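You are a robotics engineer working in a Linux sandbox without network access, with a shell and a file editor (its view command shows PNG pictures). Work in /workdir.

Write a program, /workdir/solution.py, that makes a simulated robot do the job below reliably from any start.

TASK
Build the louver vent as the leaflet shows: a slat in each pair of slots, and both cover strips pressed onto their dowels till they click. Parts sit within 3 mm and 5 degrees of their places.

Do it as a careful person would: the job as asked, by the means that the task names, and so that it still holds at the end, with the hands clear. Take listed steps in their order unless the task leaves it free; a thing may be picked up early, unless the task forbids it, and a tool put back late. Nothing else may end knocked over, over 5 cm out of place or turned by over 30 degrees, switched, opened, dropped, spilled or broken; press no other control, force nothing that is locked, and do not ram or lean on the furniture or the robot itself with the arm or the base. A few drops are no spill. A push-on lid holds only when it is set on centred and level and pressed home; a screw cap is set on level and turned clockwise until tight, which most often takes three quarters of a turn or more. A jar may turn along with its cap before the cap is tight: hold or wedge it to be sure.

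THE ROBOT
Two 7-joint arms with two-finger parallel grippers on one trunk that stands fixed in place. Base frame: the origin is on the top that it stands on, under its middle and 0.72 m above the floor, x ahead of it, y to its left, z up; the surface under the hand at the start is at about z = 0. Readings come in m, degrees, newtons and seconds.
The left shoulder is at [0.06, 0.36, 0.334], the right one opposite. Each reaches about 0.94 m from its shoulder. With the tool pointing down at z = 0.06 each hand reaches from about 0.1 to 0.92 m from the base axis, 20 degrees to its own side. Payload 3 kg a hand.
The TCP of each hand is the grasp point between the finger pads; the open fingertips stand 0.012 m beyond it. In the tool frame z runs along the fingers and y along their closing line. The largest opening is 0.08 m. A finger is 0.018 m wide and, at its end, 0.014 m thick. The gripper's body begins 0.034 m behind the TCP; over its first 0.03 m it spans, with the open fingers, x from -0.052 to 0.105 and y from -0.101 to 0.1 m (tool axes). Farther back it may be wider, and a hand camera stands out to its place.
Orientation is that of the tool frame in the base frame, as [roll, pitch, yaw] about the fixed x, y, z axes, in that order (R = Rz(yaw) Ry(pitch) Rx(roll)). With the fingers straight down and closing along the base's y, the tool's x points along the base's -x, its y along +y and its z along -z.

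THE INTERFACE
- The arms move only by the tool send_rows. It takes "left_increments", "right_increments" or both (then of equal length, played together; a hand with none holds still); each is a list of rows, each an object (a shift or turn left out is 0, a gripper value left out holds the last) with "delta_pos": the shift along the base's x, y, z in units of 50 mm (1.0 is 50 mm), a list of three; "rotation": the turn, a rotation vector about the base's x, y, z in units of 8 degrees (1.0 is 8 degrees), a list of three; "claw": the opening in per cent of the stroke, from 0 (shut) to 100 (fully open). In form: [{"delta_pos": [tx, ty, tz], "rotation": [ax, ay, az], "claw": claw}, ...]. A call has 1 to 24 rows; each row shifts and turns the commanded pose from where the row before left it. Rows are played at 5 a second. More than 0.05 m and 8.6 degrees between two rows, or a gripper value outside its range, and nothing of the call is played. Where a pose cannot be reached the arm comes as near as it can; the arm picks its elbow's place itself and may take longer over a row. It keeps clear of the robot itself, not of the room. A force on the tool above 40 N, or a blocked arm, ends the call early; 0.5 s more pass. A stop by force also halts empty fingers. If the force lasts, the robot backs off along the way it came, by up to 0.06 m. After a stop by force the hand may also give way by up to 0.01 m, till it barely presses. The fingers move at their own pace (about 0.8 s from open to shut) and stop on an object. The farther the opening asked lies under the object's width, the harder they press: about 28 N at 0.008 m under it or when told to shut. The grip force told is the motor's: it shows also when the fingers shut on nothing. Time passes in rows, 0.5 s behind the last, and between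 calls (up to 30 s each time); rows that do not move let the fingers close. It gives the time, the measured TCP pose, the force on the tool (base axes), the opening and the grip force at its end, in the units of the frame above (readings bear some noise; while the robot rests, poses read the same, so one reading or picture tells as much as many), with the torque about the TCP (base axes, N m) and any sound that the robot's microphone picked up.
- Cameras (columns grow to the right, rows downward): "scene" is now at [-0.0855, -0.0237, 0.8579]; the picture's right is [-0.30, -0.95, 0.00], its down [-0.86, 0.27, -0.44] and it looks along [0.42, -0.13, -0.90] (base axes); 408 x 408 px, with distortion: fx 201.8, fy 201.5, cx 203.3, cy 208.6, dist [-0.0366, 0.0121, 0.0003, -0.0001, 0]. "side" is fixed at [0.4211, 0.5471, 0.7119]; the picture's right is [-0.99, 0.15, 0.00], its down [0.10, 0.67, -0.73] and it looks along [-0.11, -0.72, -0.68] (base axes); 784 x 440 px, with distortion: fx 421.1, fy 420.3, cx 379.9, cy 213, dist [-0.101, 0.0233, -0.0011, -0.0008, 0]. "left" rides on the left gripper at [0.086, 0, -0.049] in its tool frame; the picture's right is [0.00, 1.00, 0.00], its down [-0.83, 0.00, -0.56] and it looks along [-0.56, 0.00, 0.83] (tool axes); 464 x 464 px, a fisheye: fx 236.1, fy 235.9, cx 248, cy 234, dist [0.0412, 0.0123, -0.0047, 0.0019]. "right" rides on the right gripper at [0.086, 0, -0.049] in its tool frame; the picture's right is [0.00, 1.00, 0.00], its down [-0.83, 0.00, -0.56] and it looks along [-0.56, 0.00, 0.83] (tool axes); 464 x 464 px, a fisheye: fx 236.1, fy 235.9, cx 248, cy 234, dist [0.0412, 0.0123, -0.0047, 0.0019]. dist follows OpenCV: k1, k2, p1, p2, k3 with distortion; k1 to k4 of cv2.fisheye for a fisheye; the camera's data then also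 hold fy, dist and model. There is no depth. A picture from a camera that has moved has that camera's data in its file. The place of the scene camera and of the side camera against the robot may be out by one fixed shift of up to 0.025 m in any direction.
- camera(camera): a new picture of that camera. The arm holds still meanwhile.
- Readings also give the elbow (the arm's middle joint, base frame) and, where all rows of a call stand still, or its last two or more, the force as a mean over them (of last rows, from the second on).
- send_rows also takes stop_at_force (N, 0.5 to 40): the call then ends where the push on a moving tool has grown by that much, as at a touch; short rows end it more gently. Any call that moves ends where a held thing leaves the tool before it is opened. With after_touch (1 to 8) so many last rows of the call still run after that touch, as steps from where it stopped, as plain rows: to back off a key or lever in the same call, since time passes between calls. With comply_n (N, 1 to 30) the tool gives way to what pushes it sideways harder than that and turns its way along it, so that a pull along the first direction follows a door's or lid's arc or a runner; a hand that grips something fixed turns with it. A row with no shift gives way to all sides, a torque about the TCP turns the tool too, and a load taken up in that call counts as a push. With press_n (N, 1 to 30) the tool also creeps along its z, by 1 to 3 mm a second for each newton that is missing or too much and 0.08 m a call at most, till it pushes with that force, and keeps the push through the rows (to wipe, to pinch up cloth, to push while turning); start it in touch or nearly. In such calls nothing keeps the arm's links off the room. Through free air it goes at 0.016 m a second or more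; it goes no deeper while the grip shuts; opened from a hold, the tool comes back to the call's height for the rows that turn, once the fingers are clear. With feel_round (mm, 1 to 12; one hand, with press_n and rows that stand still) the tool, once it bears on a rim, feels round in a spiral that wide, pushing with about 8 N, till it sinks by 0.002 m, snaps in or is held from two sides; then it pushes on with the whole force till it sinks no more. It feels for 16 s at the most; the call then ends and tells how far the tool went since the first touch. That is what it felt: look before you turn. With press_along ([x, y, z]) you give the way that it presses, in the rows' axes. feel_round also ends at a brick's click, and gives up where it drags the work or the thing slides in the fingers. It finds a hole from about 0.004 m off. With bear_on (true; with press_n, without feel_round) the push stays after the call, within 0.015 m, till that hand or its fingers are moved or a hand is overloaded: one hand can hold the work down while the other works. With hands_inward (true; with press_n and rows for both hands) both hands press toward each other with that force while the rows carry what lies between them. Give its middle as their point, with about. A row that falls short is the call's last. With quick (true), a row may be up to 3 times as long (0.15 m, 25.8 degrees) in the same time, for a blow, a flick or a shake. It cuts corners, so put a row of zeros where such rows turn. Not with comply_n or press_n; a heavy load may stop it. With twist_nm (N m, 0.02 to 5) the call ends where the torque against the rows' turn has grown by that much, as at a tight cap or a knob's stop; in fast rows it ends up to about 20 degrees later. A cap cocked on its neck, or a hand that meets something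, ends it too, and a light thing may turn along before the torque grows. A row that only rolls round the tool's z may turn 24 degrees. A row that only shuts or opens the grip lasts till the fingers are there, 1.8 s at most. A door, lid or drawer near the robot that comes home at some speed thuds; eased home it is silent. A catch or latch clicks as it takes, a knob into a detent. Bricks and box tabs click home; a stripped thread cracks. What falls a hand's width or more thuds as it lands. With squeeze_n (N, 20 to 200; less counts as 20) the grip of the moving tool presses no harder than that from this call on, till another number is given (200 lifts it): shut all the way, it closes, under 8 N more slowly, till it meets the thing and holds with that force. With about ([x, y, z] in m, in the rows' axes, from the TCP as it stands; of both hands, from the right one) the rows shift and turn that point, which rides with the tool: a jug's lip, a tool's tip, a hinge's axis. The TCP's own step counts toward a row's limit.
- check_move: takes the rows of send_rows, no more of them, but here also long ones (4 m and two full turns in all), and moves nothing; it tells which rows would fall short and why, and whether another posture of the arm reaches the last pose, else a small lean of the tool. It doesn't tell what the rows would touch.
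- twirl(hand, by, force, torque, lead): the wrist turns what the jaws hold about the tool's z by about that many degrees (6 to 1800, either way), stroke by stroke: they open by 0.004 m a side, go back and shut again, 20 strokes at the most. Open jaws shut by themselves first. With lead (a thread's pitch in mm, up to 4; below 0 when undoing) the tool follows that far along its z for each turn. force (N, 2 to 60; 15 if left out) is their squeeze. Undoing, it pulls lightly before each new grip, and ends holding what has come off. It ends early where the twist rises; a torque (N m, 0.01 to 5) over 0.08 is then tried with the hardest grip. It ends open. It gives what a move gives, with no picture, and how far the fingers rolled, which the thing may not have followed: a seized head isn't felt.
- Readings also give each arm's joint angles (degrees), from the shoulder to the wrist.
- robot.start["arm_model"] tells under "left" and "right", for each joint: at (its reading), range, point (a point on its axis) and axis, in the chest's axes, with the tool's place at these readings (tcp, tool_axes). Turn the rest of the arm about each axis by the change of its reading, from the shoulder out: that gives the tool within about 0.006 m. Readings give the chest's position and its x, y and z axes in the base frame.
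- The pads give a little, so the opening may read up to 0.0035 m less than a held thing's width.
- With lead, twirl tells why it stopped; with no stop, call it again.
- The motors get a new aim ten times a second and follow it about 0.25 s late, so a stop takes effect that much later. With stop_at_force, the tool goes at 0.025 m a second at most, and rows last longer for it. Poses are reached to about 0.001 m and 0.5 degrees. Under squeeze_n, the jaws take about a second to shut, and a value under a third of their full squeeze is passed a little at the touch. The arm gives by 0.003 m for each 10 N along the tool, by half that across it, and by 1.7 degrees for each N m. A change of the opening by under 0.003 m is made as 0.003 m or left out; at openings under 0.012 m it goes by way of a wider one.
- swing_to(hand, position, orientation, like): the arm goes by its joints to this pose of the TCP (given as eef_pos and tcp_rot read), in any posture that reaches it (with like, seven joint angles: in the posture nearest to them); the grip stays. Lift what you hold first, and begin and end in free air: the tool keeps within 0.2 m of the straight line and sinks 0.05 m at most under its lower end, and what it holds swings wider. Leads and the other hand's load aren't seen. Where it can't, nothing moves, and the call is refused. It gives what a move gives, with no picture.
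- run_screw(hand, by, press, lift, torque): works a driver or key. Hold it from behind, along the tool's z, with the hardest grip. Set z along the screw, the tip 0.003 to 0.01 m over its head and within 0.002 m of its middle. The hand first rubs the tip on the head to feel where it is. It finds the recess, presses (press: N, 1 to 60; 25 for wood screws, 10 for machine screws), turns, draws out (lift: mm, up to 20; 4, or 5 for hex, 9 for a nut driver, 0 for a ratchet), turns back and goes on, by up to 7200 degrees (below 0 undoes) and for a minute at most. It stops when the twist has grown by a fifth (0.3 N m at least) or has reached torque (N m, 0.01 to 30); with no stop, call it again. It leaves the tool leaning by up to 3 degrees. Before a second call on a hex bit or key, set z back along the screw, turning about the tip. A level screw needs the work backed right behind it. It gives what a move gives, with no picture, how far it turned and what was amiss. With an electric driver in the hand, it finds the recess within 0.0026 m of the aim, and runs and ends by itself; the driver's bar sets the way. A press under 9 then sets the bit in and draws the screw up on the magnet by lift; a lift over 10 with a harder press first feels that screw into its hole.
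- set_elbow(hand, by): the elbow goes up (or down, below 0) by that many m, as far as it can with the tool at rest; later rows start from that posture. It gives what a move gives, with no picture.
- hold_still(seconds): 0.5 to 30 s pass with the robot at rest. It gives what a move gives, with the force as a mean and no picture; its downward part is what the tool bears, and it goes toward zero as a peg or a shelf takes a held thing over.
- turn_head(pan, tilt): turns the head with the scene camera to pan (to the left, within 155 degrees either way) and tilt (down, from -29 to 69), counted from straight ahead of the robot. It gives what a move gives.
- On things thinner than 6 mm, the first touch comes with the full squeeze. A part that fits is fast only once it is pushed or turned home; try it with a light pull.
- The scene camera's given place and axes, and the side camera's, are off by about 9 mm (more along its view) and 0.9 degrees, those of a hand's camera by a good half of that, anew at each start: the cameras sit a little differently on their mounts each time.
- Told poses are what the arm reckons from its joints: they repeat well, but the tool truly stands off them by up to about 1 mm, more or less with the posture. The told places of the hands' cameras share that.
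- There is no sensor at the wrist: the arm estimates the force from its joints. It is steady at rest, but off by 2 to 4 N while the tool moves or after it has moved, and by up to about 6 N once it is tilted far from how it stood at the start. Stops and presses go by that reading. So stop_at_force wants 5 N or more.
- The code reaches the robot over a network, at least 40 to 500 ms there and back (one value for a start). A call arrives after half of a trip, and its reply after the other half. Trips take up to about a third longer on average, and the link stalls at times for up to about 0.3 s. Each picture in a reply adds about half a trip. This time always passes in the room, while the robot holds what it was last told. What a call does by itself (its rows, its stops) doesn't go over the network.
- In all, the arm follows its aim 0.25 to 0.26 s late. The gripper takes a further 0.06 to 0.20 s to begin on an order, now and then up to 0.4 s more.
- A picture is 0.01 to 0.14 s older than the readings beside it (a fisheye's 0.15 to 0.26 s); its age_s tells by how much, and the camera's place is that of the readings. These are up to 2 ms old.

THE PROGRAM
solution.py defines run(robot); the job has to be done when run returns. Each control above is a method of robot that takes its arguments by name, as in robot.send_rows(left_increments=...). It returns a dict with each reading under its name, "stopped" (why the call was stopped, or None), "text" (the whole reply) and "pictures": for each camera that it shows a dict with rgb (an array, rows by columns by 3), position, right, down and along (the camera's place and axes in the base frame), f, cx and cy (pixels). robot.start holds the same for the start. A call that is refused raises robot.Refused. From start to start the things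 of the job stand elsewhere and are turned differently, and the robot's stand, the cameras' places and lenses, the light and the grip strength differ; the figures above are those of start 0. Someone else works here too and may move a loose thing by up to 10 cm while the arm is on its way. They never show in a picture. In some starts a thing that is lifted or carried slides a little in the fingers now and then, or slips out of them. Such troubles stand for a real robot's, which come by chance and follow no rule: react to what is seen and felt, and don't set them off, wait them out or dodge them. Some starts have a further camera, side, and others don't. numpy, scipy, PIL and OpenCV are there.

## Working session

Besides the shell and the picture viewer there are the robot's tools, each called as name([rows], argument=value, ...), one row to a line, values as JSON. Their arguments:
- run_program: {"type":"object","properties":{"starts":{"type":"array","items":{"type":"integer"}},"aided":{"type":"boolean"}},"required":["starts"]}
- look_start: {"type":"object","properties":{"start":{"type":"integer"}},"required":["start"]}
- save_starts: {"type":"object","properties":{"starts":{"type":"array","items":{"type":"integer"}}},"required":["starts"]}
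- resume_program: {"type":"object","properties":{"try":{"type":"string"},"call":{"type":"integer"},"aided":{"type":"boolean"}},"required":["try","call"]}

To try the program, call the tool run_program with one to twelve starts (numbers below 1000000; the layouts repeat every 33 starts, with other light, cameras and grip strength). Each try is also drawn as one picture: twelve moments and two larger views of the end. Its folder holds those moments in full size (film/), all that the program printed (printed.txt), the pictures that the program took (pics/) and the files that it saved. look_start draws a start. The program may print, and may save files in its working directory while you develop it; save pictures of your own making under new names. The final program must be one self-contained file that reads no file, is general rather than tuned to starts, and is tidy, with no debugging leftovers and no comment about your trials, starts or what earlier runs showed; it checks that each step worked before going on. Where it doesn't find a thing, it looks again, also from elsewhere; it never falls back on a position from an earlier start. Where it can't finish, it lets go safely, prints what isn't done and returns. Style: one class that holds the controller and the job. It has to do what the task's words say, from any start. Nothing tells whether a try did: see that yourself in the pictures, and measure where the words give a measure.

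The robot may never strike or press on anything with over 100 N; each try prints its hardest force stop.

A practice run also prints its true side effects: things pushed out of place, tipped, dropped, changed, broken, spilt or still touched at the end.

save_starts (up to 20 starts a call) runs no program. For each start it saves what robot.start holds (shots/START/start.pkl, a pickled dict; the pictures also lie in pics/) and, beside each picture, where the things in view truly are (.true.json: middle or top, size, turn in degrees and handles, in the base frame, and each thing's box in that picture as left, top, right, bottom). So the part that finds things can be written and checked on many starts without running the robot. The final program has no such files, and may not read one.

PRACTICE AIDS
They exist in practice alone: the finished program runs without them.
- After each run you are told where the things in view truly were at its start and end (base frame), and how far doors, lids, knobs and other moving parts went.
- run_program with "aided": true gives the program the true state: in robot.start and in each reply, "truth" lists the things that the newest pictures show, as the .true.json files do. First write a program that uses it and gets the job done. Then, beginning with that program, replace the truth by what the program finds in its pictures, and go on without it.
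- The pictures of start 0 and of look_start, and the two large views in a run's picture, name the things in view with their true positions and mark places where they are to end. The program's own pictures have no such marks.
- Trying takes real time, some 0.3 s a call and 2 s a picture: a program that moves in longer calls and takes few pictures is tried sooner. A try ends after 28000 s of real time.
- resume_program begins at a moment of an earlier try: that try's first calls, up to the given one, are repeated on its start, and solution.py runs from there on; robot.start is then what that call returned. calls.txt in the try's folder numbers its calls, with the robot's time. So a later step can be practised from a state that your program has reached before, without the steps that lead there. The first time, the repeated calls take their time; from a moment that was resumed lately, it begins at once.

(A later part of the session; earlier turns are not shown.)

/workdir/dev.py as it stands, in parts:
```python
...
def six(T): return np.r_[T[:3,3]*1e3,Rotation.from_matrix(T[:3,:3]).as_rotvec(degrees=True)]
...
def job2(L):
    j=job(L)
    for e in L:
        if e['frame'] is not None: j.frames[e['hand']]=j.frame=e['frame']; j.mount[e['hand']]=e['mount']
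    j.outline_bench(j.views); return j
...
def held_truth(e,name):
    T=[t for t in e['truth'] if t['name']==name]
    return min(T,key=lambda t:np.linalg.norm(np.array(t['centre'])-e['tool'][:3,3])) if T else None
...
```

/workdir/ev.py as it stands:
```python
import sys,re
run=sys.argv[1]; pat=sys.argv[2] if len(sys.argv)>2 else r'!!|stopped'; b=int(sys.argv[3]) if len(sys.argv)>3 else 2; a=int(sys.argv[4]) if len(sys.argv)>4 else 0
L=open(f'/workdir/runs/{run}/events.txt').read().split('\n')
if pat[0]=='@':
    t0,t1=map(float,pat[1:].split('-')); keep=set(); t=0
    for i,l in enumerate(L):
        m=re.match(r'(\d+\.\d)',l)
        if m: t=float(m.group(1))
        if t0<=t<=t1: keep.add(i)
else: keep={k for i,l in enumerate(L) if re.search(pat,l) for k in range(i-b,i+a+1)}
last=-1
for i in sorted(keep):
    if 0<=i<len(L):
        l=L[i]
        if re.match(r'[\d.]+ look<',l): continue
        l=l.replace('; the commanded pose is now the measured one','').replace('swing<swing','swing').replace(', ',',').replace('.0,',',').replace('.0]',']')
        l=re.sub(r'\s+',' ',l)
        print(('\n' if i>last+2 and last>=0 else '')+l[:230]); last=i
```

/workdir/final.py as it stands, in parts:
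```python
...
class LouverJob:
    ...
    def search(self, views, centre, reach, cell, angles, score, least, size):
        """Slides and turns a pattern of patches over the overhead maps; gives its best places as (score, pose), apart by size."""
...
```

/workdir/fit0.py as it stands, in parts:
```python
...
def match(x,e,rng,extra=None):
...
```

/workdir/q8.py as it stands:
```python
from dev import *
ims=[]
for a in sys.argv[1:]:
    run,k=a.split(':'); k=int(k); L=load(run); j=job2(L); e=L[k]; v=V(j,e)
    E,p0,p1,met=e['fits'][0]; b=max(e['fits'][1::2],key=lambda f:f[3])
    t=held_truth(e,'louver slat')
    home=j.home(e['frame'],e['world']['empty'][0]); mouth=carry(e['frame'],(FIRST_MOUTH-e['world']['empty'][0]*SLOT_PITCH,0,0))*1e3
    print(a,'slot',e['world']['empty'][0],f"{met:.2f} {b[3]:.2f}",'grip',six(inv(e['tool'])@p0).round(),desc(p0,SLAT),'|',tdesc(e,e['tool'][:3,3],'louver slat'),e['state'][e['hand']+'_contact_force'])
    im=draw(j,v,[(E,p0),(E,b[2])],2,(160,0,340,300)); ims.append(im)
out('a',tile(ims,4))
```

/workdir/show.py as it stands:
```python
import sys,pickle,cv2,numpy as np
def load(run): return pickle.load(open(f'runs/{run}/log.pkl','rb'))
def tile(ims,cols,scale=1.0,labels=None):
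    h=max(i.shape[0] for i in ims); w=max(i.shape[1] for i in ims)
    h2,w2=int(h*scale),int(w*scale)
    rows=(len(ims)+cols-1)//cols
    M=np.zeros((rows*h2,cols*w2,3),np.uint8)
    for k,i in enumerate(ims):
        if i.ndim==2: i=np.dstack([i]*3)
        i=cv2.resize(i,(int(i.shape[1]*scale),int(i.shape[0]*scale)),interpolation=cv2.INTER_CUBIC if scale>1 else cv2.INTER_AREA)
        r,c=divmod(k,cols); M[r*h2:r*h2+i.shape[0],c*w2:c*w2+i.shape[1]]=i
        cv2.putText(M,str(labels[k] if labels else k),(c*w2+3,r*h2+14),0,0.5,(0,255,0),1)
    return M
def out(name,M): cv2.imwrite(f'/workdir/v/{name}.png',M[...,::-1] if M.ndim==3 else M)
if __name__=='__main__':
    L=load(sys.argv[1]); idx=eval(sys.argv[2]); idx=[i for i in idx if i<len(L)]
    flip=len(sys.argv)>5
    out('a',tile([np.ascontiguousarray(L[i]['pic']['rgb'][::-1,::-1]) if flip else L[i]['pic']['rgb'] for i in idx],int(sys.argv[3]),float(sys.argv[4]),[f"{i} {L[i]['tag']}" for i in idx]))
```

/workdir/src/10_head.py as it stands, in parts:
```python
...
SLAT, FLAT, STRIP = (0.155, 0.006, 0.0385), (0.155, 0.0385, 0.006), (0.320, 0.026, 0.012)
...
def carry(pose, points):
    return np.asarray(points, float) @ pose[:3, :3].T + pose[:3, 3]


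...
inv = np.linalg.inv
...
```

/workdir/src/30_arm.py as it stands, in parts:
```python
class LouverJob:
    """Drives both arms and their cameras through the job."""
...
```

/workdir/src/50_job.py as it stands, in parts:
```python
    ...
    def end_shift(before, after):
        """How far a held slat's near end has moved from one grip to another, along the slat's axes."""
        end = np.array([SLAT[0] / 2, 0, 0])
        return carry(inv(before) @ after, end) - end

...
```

View /workdir/v/a.png

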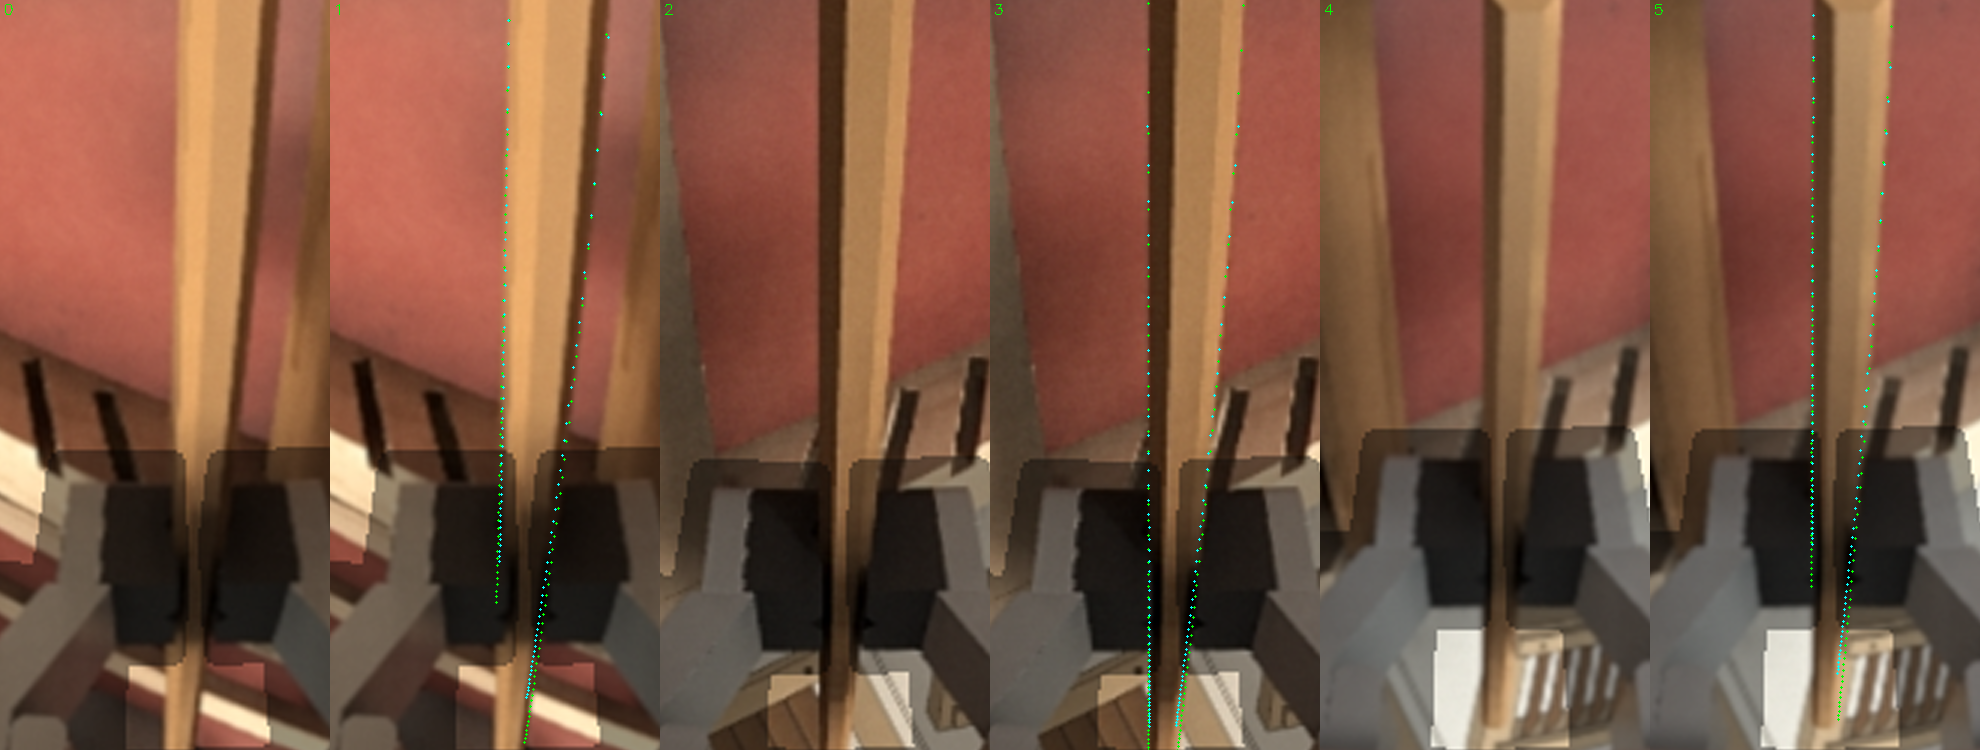

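```bash
cd /workdir; cat > q20.py <<'E'
from dev import *
import re
D=[]
for run in sorted(os.listdir('runs')):
    if int(run[:3])<26 or not os.path.exists(f'runs/{run}/log.pkl'): continue
    L=load(run)
    if not L: continue
    j=job2(L)
    for k,e in enumerate(L):
        F=[f for f in e['fits'] if len(f[0])==112]
        if e['tag'] in('present','entered') and e.get('truth') and F and e['opening']<0.01:
            t=held_truth(e,'louver slat')
            if t is None or np.linalg.norm(np.array(t['centre'])-e['tool'][:3,3])>0.06: continue
            span=t['foot_top_z'][1]-t['foot_top_z'][0]; tl=math.radians(t['tilt']); excess=(span-0.0385*math.cos(tl)-0.006*math.sin(tl))*1e3
            D.append(dict(run=run,k=k,tag=e['tag'],prev=L[k-1]['tag'],hand=e['hand'],mount=e['mount'],pic=e['pic'],tool=e['tool'],opening=e['opening'],bench=j.bench_colour[e['hand']],
                 grip=inv(e['tool'])@F[0][1],excess=excess,t=t,slot=e['world']['empty'][0],F=e['state'][e['hand']+'_contact_force'],met=F[1][3],plain=F[1][2],best=max(F[1::2],key=lambda f:f[3])[2:]))
pickle.dump(D,open('held.pkl','wb')); print(len(D))
for d in D:
    if d['tag']=='present' and d['prev']!='present':
        off=(carry(inv(d['tool']@d['grip']),d['t']['centre'])-(0,0,SLAT[2]/2))*1e3; d['off']=off
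        if np.abs(off).max()>2.5 or d['excess']>3: print(d['run'],d['k'],d['prev'],off.round(1),f"ex {d['excess']:.1f} met {d['met']:.2f} best {d['best'][1]:.2f}",six(d['grip']).round(),six(inv(d['tool']@d['grip'])@d['plain']).round(1),six(inv(d['tool']@d['grip'])@d['best'][0]).round(1))
P=[d for d in D if 'off' in d]; print(len(P),np.percentile([d['off'] for d in P],[5,50,95],axis=0),np.percentile([d['met'] for d in P],[1,5,10,25,50]))
E
python3 q20.py
```

```text
430
029_start10 38 look_round [ 1.   0.  -0.2] ex 69.3 met 0.82 best 0.82 [ 0.  0. -3. -0.  0. -0.] [ 0.3  0.2  0.4 -0.1  0.4  0.4] [ 0.3  0.2  0.4 -0.1  0.4  0.4]
029_start10 113 look_round [ 0.4  0.3 -0.6] ex 67.3 met 0.80 best 0.80 [ 0.  0. -3. -0.  0.  0.] [ 0.   0.2  0.5 -0.1  0.2  0.3] [ 0.   0.2  0.5 -0.1  0.2  0.3]
031_start28 12 look_round [1.2 0.7 2.6] ex 0.4 met 0.95 best 0.95 [10.  0. -2. -0. -6. -0.] [ 1.   0.2  2.7 -0.2  0.3  0.2] [ 1.   0.2  2.7 -0.2  0.3  0.2]
032_start11 39 fetch [0.6 0.  5.3] ex -0.3 met 0.85 best 0.85 [ 0.  0. -3. -0.  0. -0.] [ 1.3 -0.7  4.3  0.2  0.1 -0.4] [ 1.3 -0.7  4.3  0.2  0.1 -0.4]
032_start11 43 fetch [ 0.4 -0.1  3.1] ex 3.4 met 0.96 best 0.96 [10.  0. -2. -0. -6. -0.] [ 0.5 -0.2  3.9  0.  -0.2  0.1] [ 0.5 -0.2  3.9  0.  -0.2  0.1]
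032_start17 35 fetch [0.  0.5 4.2] ex 0.7 met 0.94 best 0.94 [ 0. -0. -3. -0.  0.  0.] [-0.   0.3  4.5  0.1  0.1  0.1] [-0.   0.3  4.5  0.1  0.1  0.1]
032_start17 43 fetch [0.9 0.1 4.5] ex 7.4 met 0.90 best 0.90 [10.  0. -2.  0. -6. -0.] [ 1.1  0.4  5.   0.2 -0.8  0.1] [ 1.1  0.4  5.   0.2 -0.8  0.1]
032_start8 11 fetch [0.5 0.  4.6] ex 0.7 met 0.86 best 0.86 [ 0. -0. -3.  0. -0. -0.] [ 0.8 -0.8  4.5  0.  -0.  -0.1] [ 0.8 -0.8  4.5  0.  -0.  -0.1]
032_start8 43 fetch [-1.6  0.3  4.4] ex 3.8 met 0.96 best 0.96 [ 20.  -0.   3.   0. -18.  -0.] [-1.1  0.4  5.1 -0.  -1.3  0.2] [-1.1  0.4  5.1 -0.  -1.3  0.2]
032_start8 51 fetch [-0.6  0.2  2.4] ex 9.8 met 0.96 best 0.96 [ 20.  -0.   3.  -0. -18.  -0.] [-0.7  0.3  3.9 -0.  -1.6  0.2] [-0.7  0.3  3.9 -0.  -1.6  0.2]
033_start18 29 fetch [0.3 0.3 5.3] ex -0.3 met 0.95 best 0.95 [ 0.  0. -3.  0. -0. -0.] [-0.2  0.4  5.7  0.2 -0.1  0.3] [-0.2  0.4  5.7  0.2 -0.1  0.3]
033_start18 55 fetch [-1.7  0.1  4.2] ex 5.4 met 0.89 best 0.89 [10. -0. -2. -0. -6.  0.] [-0.2 -0.   4.3  0.  -0.8 -0.4] [-0.2 -0.   4.3  0.  -0.8 -0.4]
033_start18 65 fetch [-1.1  0.4  4.5] ex 6.4 met 0.93 best 0.93 [10.  0. -2.  0. -6.  0.] [ 0.3  0.   4.8  0.  -0.8 -0.4] [ 0.3  0.   4.8  0.  -0.8 -0.4]
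033_start22 71 fetch [-0.4 -0.3  4.5] ex -0.3 met 0.80 best 0.80 [ 0.  0. -3. -0.  0.  0.] [-0.2  1.1  4.1 -0.   0.   0.8] [-0.2  1.1  4.1 -0.   0.   0.8]
033_start24 34 fetch [-0.  -0.2  2.8] ex -0.3 met 0.84 best 0.84 [-0. -0. -3. -0.  0.  0.] [ 0.5  0.3  2.8 -0.   0.1  0.2] [ 0.5  0.3  2.8 -0.   0.1  0.2]
033_start25 21 fetch [-0.4  0.3  2.6] ex -0.3 met 0.90 best 0.90 [ 0. -0. -3.  0. -0. -0.] [-0.8 -0.8  3.7  0.   0.1 -0.1] [-0.8 -0.8  3.7  0.   0.1 -0.1]
033_start25 45 fetch [-0.4  0.8  4.1] ex 8.8 met 0.91 best 0.91 [ 20.   0.   3.   0. -18.   0.] [-1.8  0.1  2.  -0.  -0.8 -0. ] [-1.8  0.1  2.  -0.  -0.8 -0. ]
033_start26 13 fetch [-0.1 -0.4  2.8] ex 0.7 met 0.77 best 0.77 [ 0. -0. -3. -0.  0.  0.] [-1.2 -0.1  2.2 -0.1 -0.1 -0.1] [-1.2 -0.1  2.2 -0.1 -0.1 -0.1]
033_start29 21 fetch [ 1.2 -0.4  3.8] ex 1.7 met 0.85 best 0.85 [ 0.  0. -3. -0. -0. -0.] [ 0.5  0.2  3.9 -0.  -0.1  0.2] [ 0.5  0.2  3.9 -0.  -0.1  0.2]
212 [[-1.16 -0.66 -0.72]
 [-0.12  0.12  0.12]
 [ 1.12  0.85  3.39]] [0.68 0.75 0.77 0.82 0.9 ]
```

```bash
cd /workdir; python3 - <<'E'
from dev import *
D=pickle.load(open('held.pkl','rb'))
E=[d for d in D if d['tag']=='entered']; print(len(E))
for d in E:
    s=LouverJob.end_shift(d['grip'],inv(d['tool'])@d['plain'])*1e3; b=LouverJob.end_shift(d['grip'],inv(d['tool'])@d['best'][0])*1e3
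    if np.linalg.norm(s)>1.8 or np.linalg.norm(b)>2.6 or d['excess']>5 or d['met']<0.5: print(d['run'],d['k'],'slot',d['slot'],f"ex {d['excess']:.1f} met {d['met']:.2f} best {d['best'][1]:.2f}",s.round(1),b.round(1),d['F'])
E
```

```text
210
029_start10 33 slot 2 ex 76.0 met 0.79 best 0.79 [ 0.1 -0.6  3.5] [ 0.1 -0.6  3.5] [-5.0, -4.3, 11.7]
029_start10 39 slot 2 ex 68.3 met 0.89 best 0.89 [-0.1 -0.1 -0.9] [-0.1 -0.1 -0.9] [-2.1, -2.5, 2.3]
029_start10 90 slot 5 ex 6.7 met 0.85 best 0.85 [0.3 0.2 0.3] [0.3 0.2 0.3] [-0.8, -6.0, 12.3]
029_start10 108 slot 6 ex 70.0 met 0.69 best 0.93 [0.3 0.  1.1] [ 6.   0.2 18.8] [-0.9, -1.8, 0.9]
029_start10 114 slot 6 ex 65.9 met 1.00 best 1.00 [-0.   0.2 -0.5] [-0.   0.2 -0.5] [-1.0, -1.8, 2.6]
032_start11 12 slot 0 ex 0.4 met 0.97 best 0.97 [-0.2  0.1  2. ] [-0.2  0.1  2. ] [2.3, -2.3, 3.3]
032_start14 12 slot 0 ex 0.4 met 0.67 best 0.75 [ 2.6  0.2 -1. ] [ 2.4  0.1 -1.5] [0.4, -2.6, 1.2]
032_start14 24 slot 0 ex 0.4 met 0.75 best 0.75 [3.  0.1 1.5] [3.  0.1 1.5] [-2.1, -2.7, 4.0]
032_start14 33 slot 0 ex 0.4 met 0.75 best 0.75 [2.6 0.2 0.4] [2.6 0.2 0.4] [0.0, -3.2, 4.9]
032_start14 42 slot 0 ex 0.4 met 0.67 best 0.67 [3.1 0.4 0.4] [3.1 0.4 0.4] [-0.2, -1.8, 5.2]
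032_start14 51 slot 0 ex 0.4 met 0.75 best 0.75 [ 2.1 -0.1 -0.9] [ 2.1 -0.1 -0.9] [0.0, -2.6, 1.9]
032_start17 36 slot 6 ex 6.2 met 0.89 best 0.89 [ 0.6 -0.1  1.8] [ 0.6 -0.1  1.8] [-1.0, -3.9, 5.8]
033_start15 14 slot 0 ex -0.3 met 0.33 best 0.93 [ 0.6 -0.  -0.6] [ 7.1 -0.1 -0.8] [3.4, 0.1, -1.3]
033_start15 25 slot 0 ex 0.9 met 0.67 best 0.95 [-0.7  0.1 -0.1] [ 7.2 -0.  -0.7] [3.8, -0.4, -1.1]
033_start15 36 slot 0 ex 0.7 met 0.25 best 0.90 [0.9 0.1 0.3] [ 7.2  0.  -0.3] [3.6, 0.1, -1.4]
033_start15 55 slot 2 ex -0.6 met 0.80 best 0.80 [-0.5  0.3  2.4] [-0.5  0.3  2.4] [-0.1, -2.7, 6.2]
033_start15 63 slot 4 ex 6.4 met 0.97 best 0.97 [-0.1  0.   2.5] [-0.1  0.   2.5] [-6.3, -4.1, 10.5]
033_start15 83 slot 5 ex 9.9 met 0.98 best 0.98 [-0.4 -0.1 -0.6] [-0.4 -0.1 -0.6] [2.5, -0.4, 1.7]
033_start22 14 slot 0 ex -0.1 met 0.62 best 0.78 [ 0.4  0.  -0.6] [ 6.3 -0.5 -4.2] [0.4, -2.1, -0.2]
033_start22 29 slot 1 ex -0.1 met 0.69 best 0.72 [-0.3 -0.2 -0. ] [-3.  -0.5 -2.3] [0.9, -1.9, 0.0]
033_start22 40 slot 1 ex -0.1 met 0.58 best 0.69 [-0.2 -0.   0.3] [-4.2  0.3  9.8] [0.8, -1.3, 1.2]
033_start22 56 slot 2 ex 12.2 met 0.72 best 0.72 [ 0.1 -0.3 -0.4] [ 0.1 -0.3 -0.4] [0.5, 1.9, 2.3]
033_start24 15 slot 0 ex 10.9 met 0.84 best 0.84 [-0.3  0.  -0. ] [-0.3  0.  -0. ] [0.5, -2.1, 2.3]
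033_start26 57 slot 8 ex -0.2 met 0.68 best 0.84 [ 0.2 -0.2  0.3] [-1.3 -0.1 -3. ] [0.0, -0.4, 3.0]
033_start29 22 slot 2 ex -0.3 met 0.84 best 0.84 [0.  0.4 4.6] [0.  0.4 4.6] [-1.2, -2.3, 5.4]
```

```bash
cd /workdir; cat > q21.py <<'E'
from dev import *
import re
D={(d['run'],d['k']):d for d in pickle.load(open('held.pkl','rb'))}
R=[]
for run in sorted(os.listdir('runs')):
    if int(run[:3])<26 or not os.path.exists(f'runs/{run}/events.txt'): continue
    L=open(f'runs/{run}/events.txt').read().split('\n')
    for i,l in enumerate(L):
        m=re.match(r'[\d.]+ look#(\d+) entered',l)
        if not m: continue
        k=int(m[1]); prev=L[max(0,i-6):i]
        def F(l): return np.array(eval(re.search(r'F=(\[.*?\])',l)[1]))
        st=[x for x in prev if 'move<settle' in x][-1]; mv=[x for x in prev if 'move<insert_slat' in x][-1]
        sh=[x for x in prev if 'short' in x and 'entered:' in x]
        sh=np.array([float(x) for x in re.search(r'\[(.*?)\]',sh[0])[1].split()]) if sh else np.zeros(3)
        nxt='\n'.join(L[i:i+14]); nx2='\n'.join(L[i:i+24])
        d=D.get((run,k)); R.append((np.linalg.norm(F(mv)-F(st)),np.linalg.norm(F(mv)),np.linalg.norm(sh),run,k,d and round(d['excess'],1),'ENT x' if 'entered x' in nxt else '','HOME x' if 'slat_is_home x' in nx2 else '','FORCED' if 'forced miss' in '\n'.join(L[max(0,i-14):i]) else '',sh,F(st),F(mv)))
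print(len(R))
for r in sorted(R,key=lambda r:-r[0]):
    if r[0]>6.2 or r[2]>2.6 or r[7] or r[8]: print(f"dF {r[0]:.1f} F {r[1]:.1f} short {r[2]:.1f}",*r[3:])
E
python3 q21.py
```

```text
210
dF 16.7 F 14.9 short 5.0 033_start15 63 6.4 ENT x   [ 0.4  2.7 -4.2] [ 0.5  2.1 -0.8] [-7.2 -5.6 11.8]
dF 14.2 F 14.8 short 3.3 029_start10 33 76.0 ENT x  FORCED [-0.1  0.7 -3.2] [ 0.  -0.2  0.7] [-6.1 -5.1 12.5]
dF 13.8 F 14.2 short 3.6 029_start10 90 6.7 ENT x  FORCED [-1.3  1.8 -2.8] [-0.4 -2.  -0.5] [-1.1 -6.4 12.6]
dF 8.8 F 7.8 short 2.5 032_start17 36 6.2    [ 0.3  0.8 -2.3] [ 1.7 -0.3 -0.8] [-1.7 -4.6  6.1]
dF 8.1 F 7.1 short 1.6 032_start14 33 0.4 ENT x   [ 0.1  1.1 -1.1] [ 0.4 -0.6 -1.3] [-0.2 -3.5  6.2]
dF 8.0 F 7.8 short 4.2 033_start29 22 -0.3 ENT x   [ 0.1  2.8 -3.1] [ 1.4 -0.9  0. ] [-1.7 -2.2  7.3]
dF 8.0 F 7.9 short 2.4 033_start15 55 -0.6    [ 0.1  1.2 -2.1] [0.  1.1 0.4] [-0.4 -2.7  7.4]
dF 7.1 F 6.0 short 2.5 033_start15 113 0.2    [-1.1  1.3 -1.8] [1.3 2.  0.3] [-1.7 -2.   5.4]
dF 6.7 F 5.7 short 2.4 033_start15 98 0.4    [-0.2  1.3 -2. ] [-0.9  1.1 -0.4] [-0.2 -3.2  4.7]
dF 6.6 F 4.6 short 1.8 033_start15 74 0.7    [-0.3  1.6 -0.8] [-0.2  2.1 -1.2] [-0.2 -1.3  4.4]
dF 6.5 F 5.9 short 1.7 032_start14 42 0.4 ENT x   [-0.6  0.9 -1.3] [-0.1 -1.4 -0.9] [-0.1 -2.   5.6]
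dF 6.2 F 4.8 short 2.8 033_start15 59 0.4    [-0.3  1.8 -2.1] [ 1.2  0.9 -0.9] [-0.3 -2.4  4.1]
dF 4.0 F 6.9 short 2.9 033_start25 46 2.8    [-1.3  0.7 -2.5] [-0.2 -1.5  2.8] [ 0.1 -4.7  5.1]
dF 2.3 F 1.2 short 6.0 033_start22 72 0.2 ENT x   [ 0.3  2.2 -5.6] [ 0.2 -0.5 -1.9] [ 0.1  1.2 -0.3]
```

```bash
cd /workdir; python3 ev.py 033_start22 "look#72 entered" 16 3 | cut -c1-190; python3 ev.py 022_start10 "look#29 entered" 9 6 | cut -c1-190; python3 q8.py 022_start10:29 021_start3:69 029_start10:33 029_start10:108
```

```text
551.0 grip<take<fetch r [331.6,396,51.4] [-180,-0.1,165.5] F=[-2,1.1,0.2] o=0.0051 q=[70,81,0,27,0,72,85] 
552.6 move<take<fetch r [331.5,396,71.3] [-180,-0.1,165.5] F=[-0.7,1.1,-1.7] o=0.0051 q=[70,75,-1,36,1,69,84] 
553.8 move<withdraw<bring r [331.7,396.5,110] [-180,-0.1,165.5] F=[-1.1,2,-3] o=0.0051 q=[70,70,-1,38,1,71,84] 
556.5 move<sweep<<genexpr> r [395.9,231.1,109.8] [150.1,0,179.5] F=[0.4,1.9,-2.4] o=0.0051 q=[35,38,26,115,15,6,39] 
558.5 move<sweep<<genexpr> r [394.6,45.5,109.2] [150.1,0,179.5] F=[0.8,0.4,-2] o=0.0051 q=[-7,30,54,144,17,-3,22] 
560.1 move<bring<insert_slat r [394.6,44.9,90.1] [150.1,0,179.4] F=[0.4,0.6,-1.3] o=0.0051 q=[-4,32,51,144,17,-5,21] 
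560.9 look#71 present right
 fit n=112 met=0.84 [-0.1 1.1 3.7] [-0. -0. 0.8]
 fit n=112 met=0.80 [-0.1 0. 0.4] [-0. 0. 0.]
 end_shift [-0.2 2.2 4.1]
 fit n=390 met=0.96 [-1. -0.7 0.8] [-0.2 0.2 0.1]
562.3 move<settle<insert_slat r [394.2,36.3,80.6] [147.9,0.2,-179.7] F=[0.2,-0.5,-1.9] o=0.0051 q=[-8,36,53,145,14,-8,18] 
563.7 move<insert_slat<build_slats r [394.5,43.5,69] [147.9,0.2,-179.7] F=[0.1,1.2,-0.3] o=0.0051 q=[-5,38,50,143,14,-10,18] 
 entered: short [ 0.3 2.2 -5.6]
564.5 look#72 entered right
 fit n=112 met=1.00 [ 0.2 -0. 0.3] [0. 0.2 0. ]
 fit n=112 met=1.00 [-0.1 -0. 0.2] [0. 0.1 0. ]
 end_shift [0.1 0. 0. ]
 fit n=124 met=0.50 [-0.1 0. 0.4] [-0. -0.3 -0. ]
 fit n=390 met=0.90 [ 0.2 0.1 -0.1] [-0.1 0. -0. ]
194.3 move<settle<insert_slat r [395.3,-277.7,73.5] [149.7,-0.1,-179.4] F=[-2.5,0.2,6] o=0.0053 q=[8,6,0,159,72,32,-60] 
195.6 move<settle<insert_slat r [394.2,-278.4,70.8] [150.2,-1.2,179.8] F=[-0.7,-2.5,2] o=0.0053 q=[8,6,0,159,71,31,-58] 
196.8 move<settle<insert_slat r [395,-277.8,72] [150.2,-0.9,-179.9] F=[-0.6,-2.4,2] o=0.0053 q=[8,6,1,159,71,31,-58] 
198.1 move<settle<insert_slat r [394.4,-277.7,70.8] [150,-1,-179.6] F=[0.2,-2.2,3] o=0.0053 q=[8,6,1,159,71,32,-59] 
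199.6 move<insert_slat<build_slats r [393.7,-271.1,58.5] [150.1,-1.2,-179.6] F=[-1.4,-2.9,2.5] o=0.0053 q=[8,9,2,157,75,31,-61] 
 entered: short [ 0.3 0.9 -1.1]
200.4 look#29 entered right
 fit n=112 met=0.59 [ 0. -0.2 0.2] [ 0. -0. 0.1]
202.2 grip<insert_slat<build_slats r [394.7,-269.9,57.9] [150,-1.4,-179.3] F=[-0.6,-2.2,1.3] o=0.0123 q=[8,10,2,157,74,31,-61] 
203.1 insert_slat<build_slats<run r [394.7,-269.9,57.9] [150,-1.4,-179.3] F=[-0.7,-2.1,1.4] o=0.0123 q=[8,10,2,157,74,31,-61] 
204.4 move<insert_slat<build_slats r [394.4,-281.5,78.4] [150,-1.4,-179.3] F=[-0.2,-1.1,-1.6] o=0.0123 q=[8,5,0,159,68,32,-57] 
205.7 move<slat_is_home<build_slats r [393.9,-241.3,125] [150.1,-1.4,-179.4] F=[-0.5,-1.5,-0.6] o=0.0123 q=[11,-5,3,162,62,34,-43] Traceback (most recent call last):
  File "/workdir/q8.py", line 5, in <module>
    E,p0,p1,met=e['fits'][0]; b=max(e['fits'][1::2],key=lambda f:f[3])
                                ~~~^^^^^^^^^^^^^^^^^^^^^^^^^^^^^^^^^^^
ValueError: max() iterable argument is empty
```

View /workdir/v/a.png

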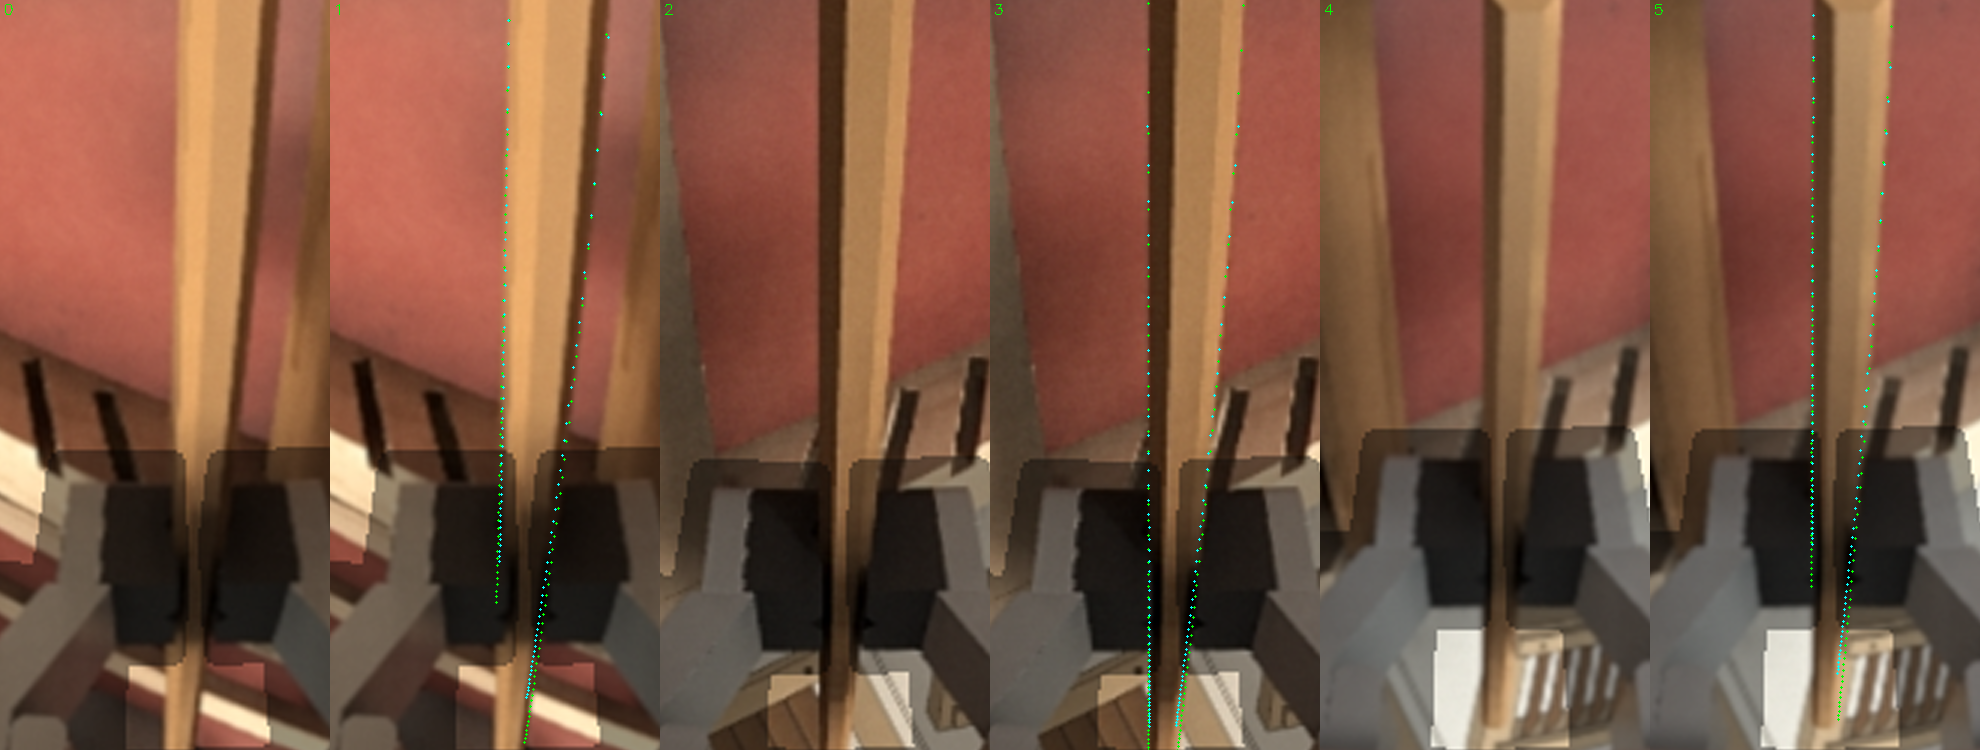

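```bash
cd /workdir; grep -n '' runs/033_start22/events.txt | awk -F'[: ]' '$2>538 && $2<553' | cut -c1-420; grep -h -o "out of reach[^]]*" runs/03[23]*/events.txt | sed 's/[0-9.]\+/N/g' | sort | uniq -c | sort -rn | head
```

```text
563:538.9 swing<travel<fetch r [331.7, 395.6, 125.2] [-179.9, -0.2, 167.9] F=[0.5, -0.6, 0.0] o=0.0264 q=[71, 69, -3, 39, 3, 72, 81] 
564:540.1 move<travel<fetch r [331.5, 395.8, 88.1] [-180.0, -0.2, 168.0] F=[-0.2, 1.0, 0.7] o=0.0264 q=[71, 73, -3, 37, 3, 70, 81] 
565:540.9 look<fetch<fetch_slat r [331.4, 395.9, 87.5] [-180.0, -0.2, 168.0] F=[-0.5, 0.8, 0.3] o=0.0264 q=[71, 73, -3, 37, 3, 70, 81] 
566:540.9 look#70 fetch right
570:541.9 move<take<fetch r [331.6, 397.8, 87.3] [-180.0, -0.2, 165.3] F=[0.8, 0.9, -1.8] o=0.0264 q=[71, 75, -3, 34, 3, 71, 84] 
571:543.3 move<take<fetch r [331.4, 397.5, 69.1] [-180.0, -0.2, 165.3] F=[0.1, -0.4, -0.6] o=0.0264 q=[71, 78, -3, 31, 3, 72, 84] 
572:544.5 move<settle<take r [331.6, 397.6, 69.1] [-180.0, -0.2, 165.3] F=[-0.8, 0.3, 0.4] o=0.0264 q=[71, 78, -3, 31, 3, 71, 84] 
573:545.7 move<settle<take r [332.0, 397.8, 68.2] [179.9, 0.2, 165.3] F=[0.1, 2.0, -0.4] o=0.0264 q=[71, 81, -2, 26, 2, 74, 85] 
574:546.9 move<settle<take r [331.8, 397.1, 68.8] [-179.9, 0.2, 165.8] F=[0.7, 0.1, -2.2] o=0.0264 q=[70, 79, -1, 29, 1, 72, 84] 
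575:548.2 move<settle<take r [331.9, 397.0, 68.2] [-180.0, -0.1, 165.5] F=[-0.8, 0.9, -0.9] o=0.0264 q=[70, 78, -1, 31, 1, 71, 85] 
576:549.8 move<take<fetch r [331.6, 395.9, 51.5] [-180.0, -0.1, 165.5] F=[-2.2, 0.9, 0.2] o=0.0264 q=[70, 81, 0, 27, 0, 72, 85] ['right hand out of reach, approached as far as the arm can: row 5 (row 5: the arm is stretched; short by 0.005 m and 0.0 degrees)']
577:551.0 grip<take<fetch r [331.6, 396.0, 51.4] [-180.0, -0.1, 165.5] F=[-2.0, 1.1, 0.2] o=0.0051 q=[70, 81, 0, 27, 0, 72, 85] 
578:552.6 move<take<fetch r [331.5, 396.0, 71.3] [-180.0, -0.1, 165.5] F=[-0.7, 1.1, -1.7] o=0.0051 q=[70, 75, -1, 36, 1, 69, 84] 
      3 out of reach, approached as far as the arm can: row N (row N: the arm would meet the other arm; short by N m and N degrees)'
      2 out of reach, approached as far as the arm can: row N (row N: the arm would meet the robot's body; short by N m and N degrees)"
      2 out of reach, approached as far as the arm can: row N (row N: the arm is stretched; short by N m and N degrees)'
```

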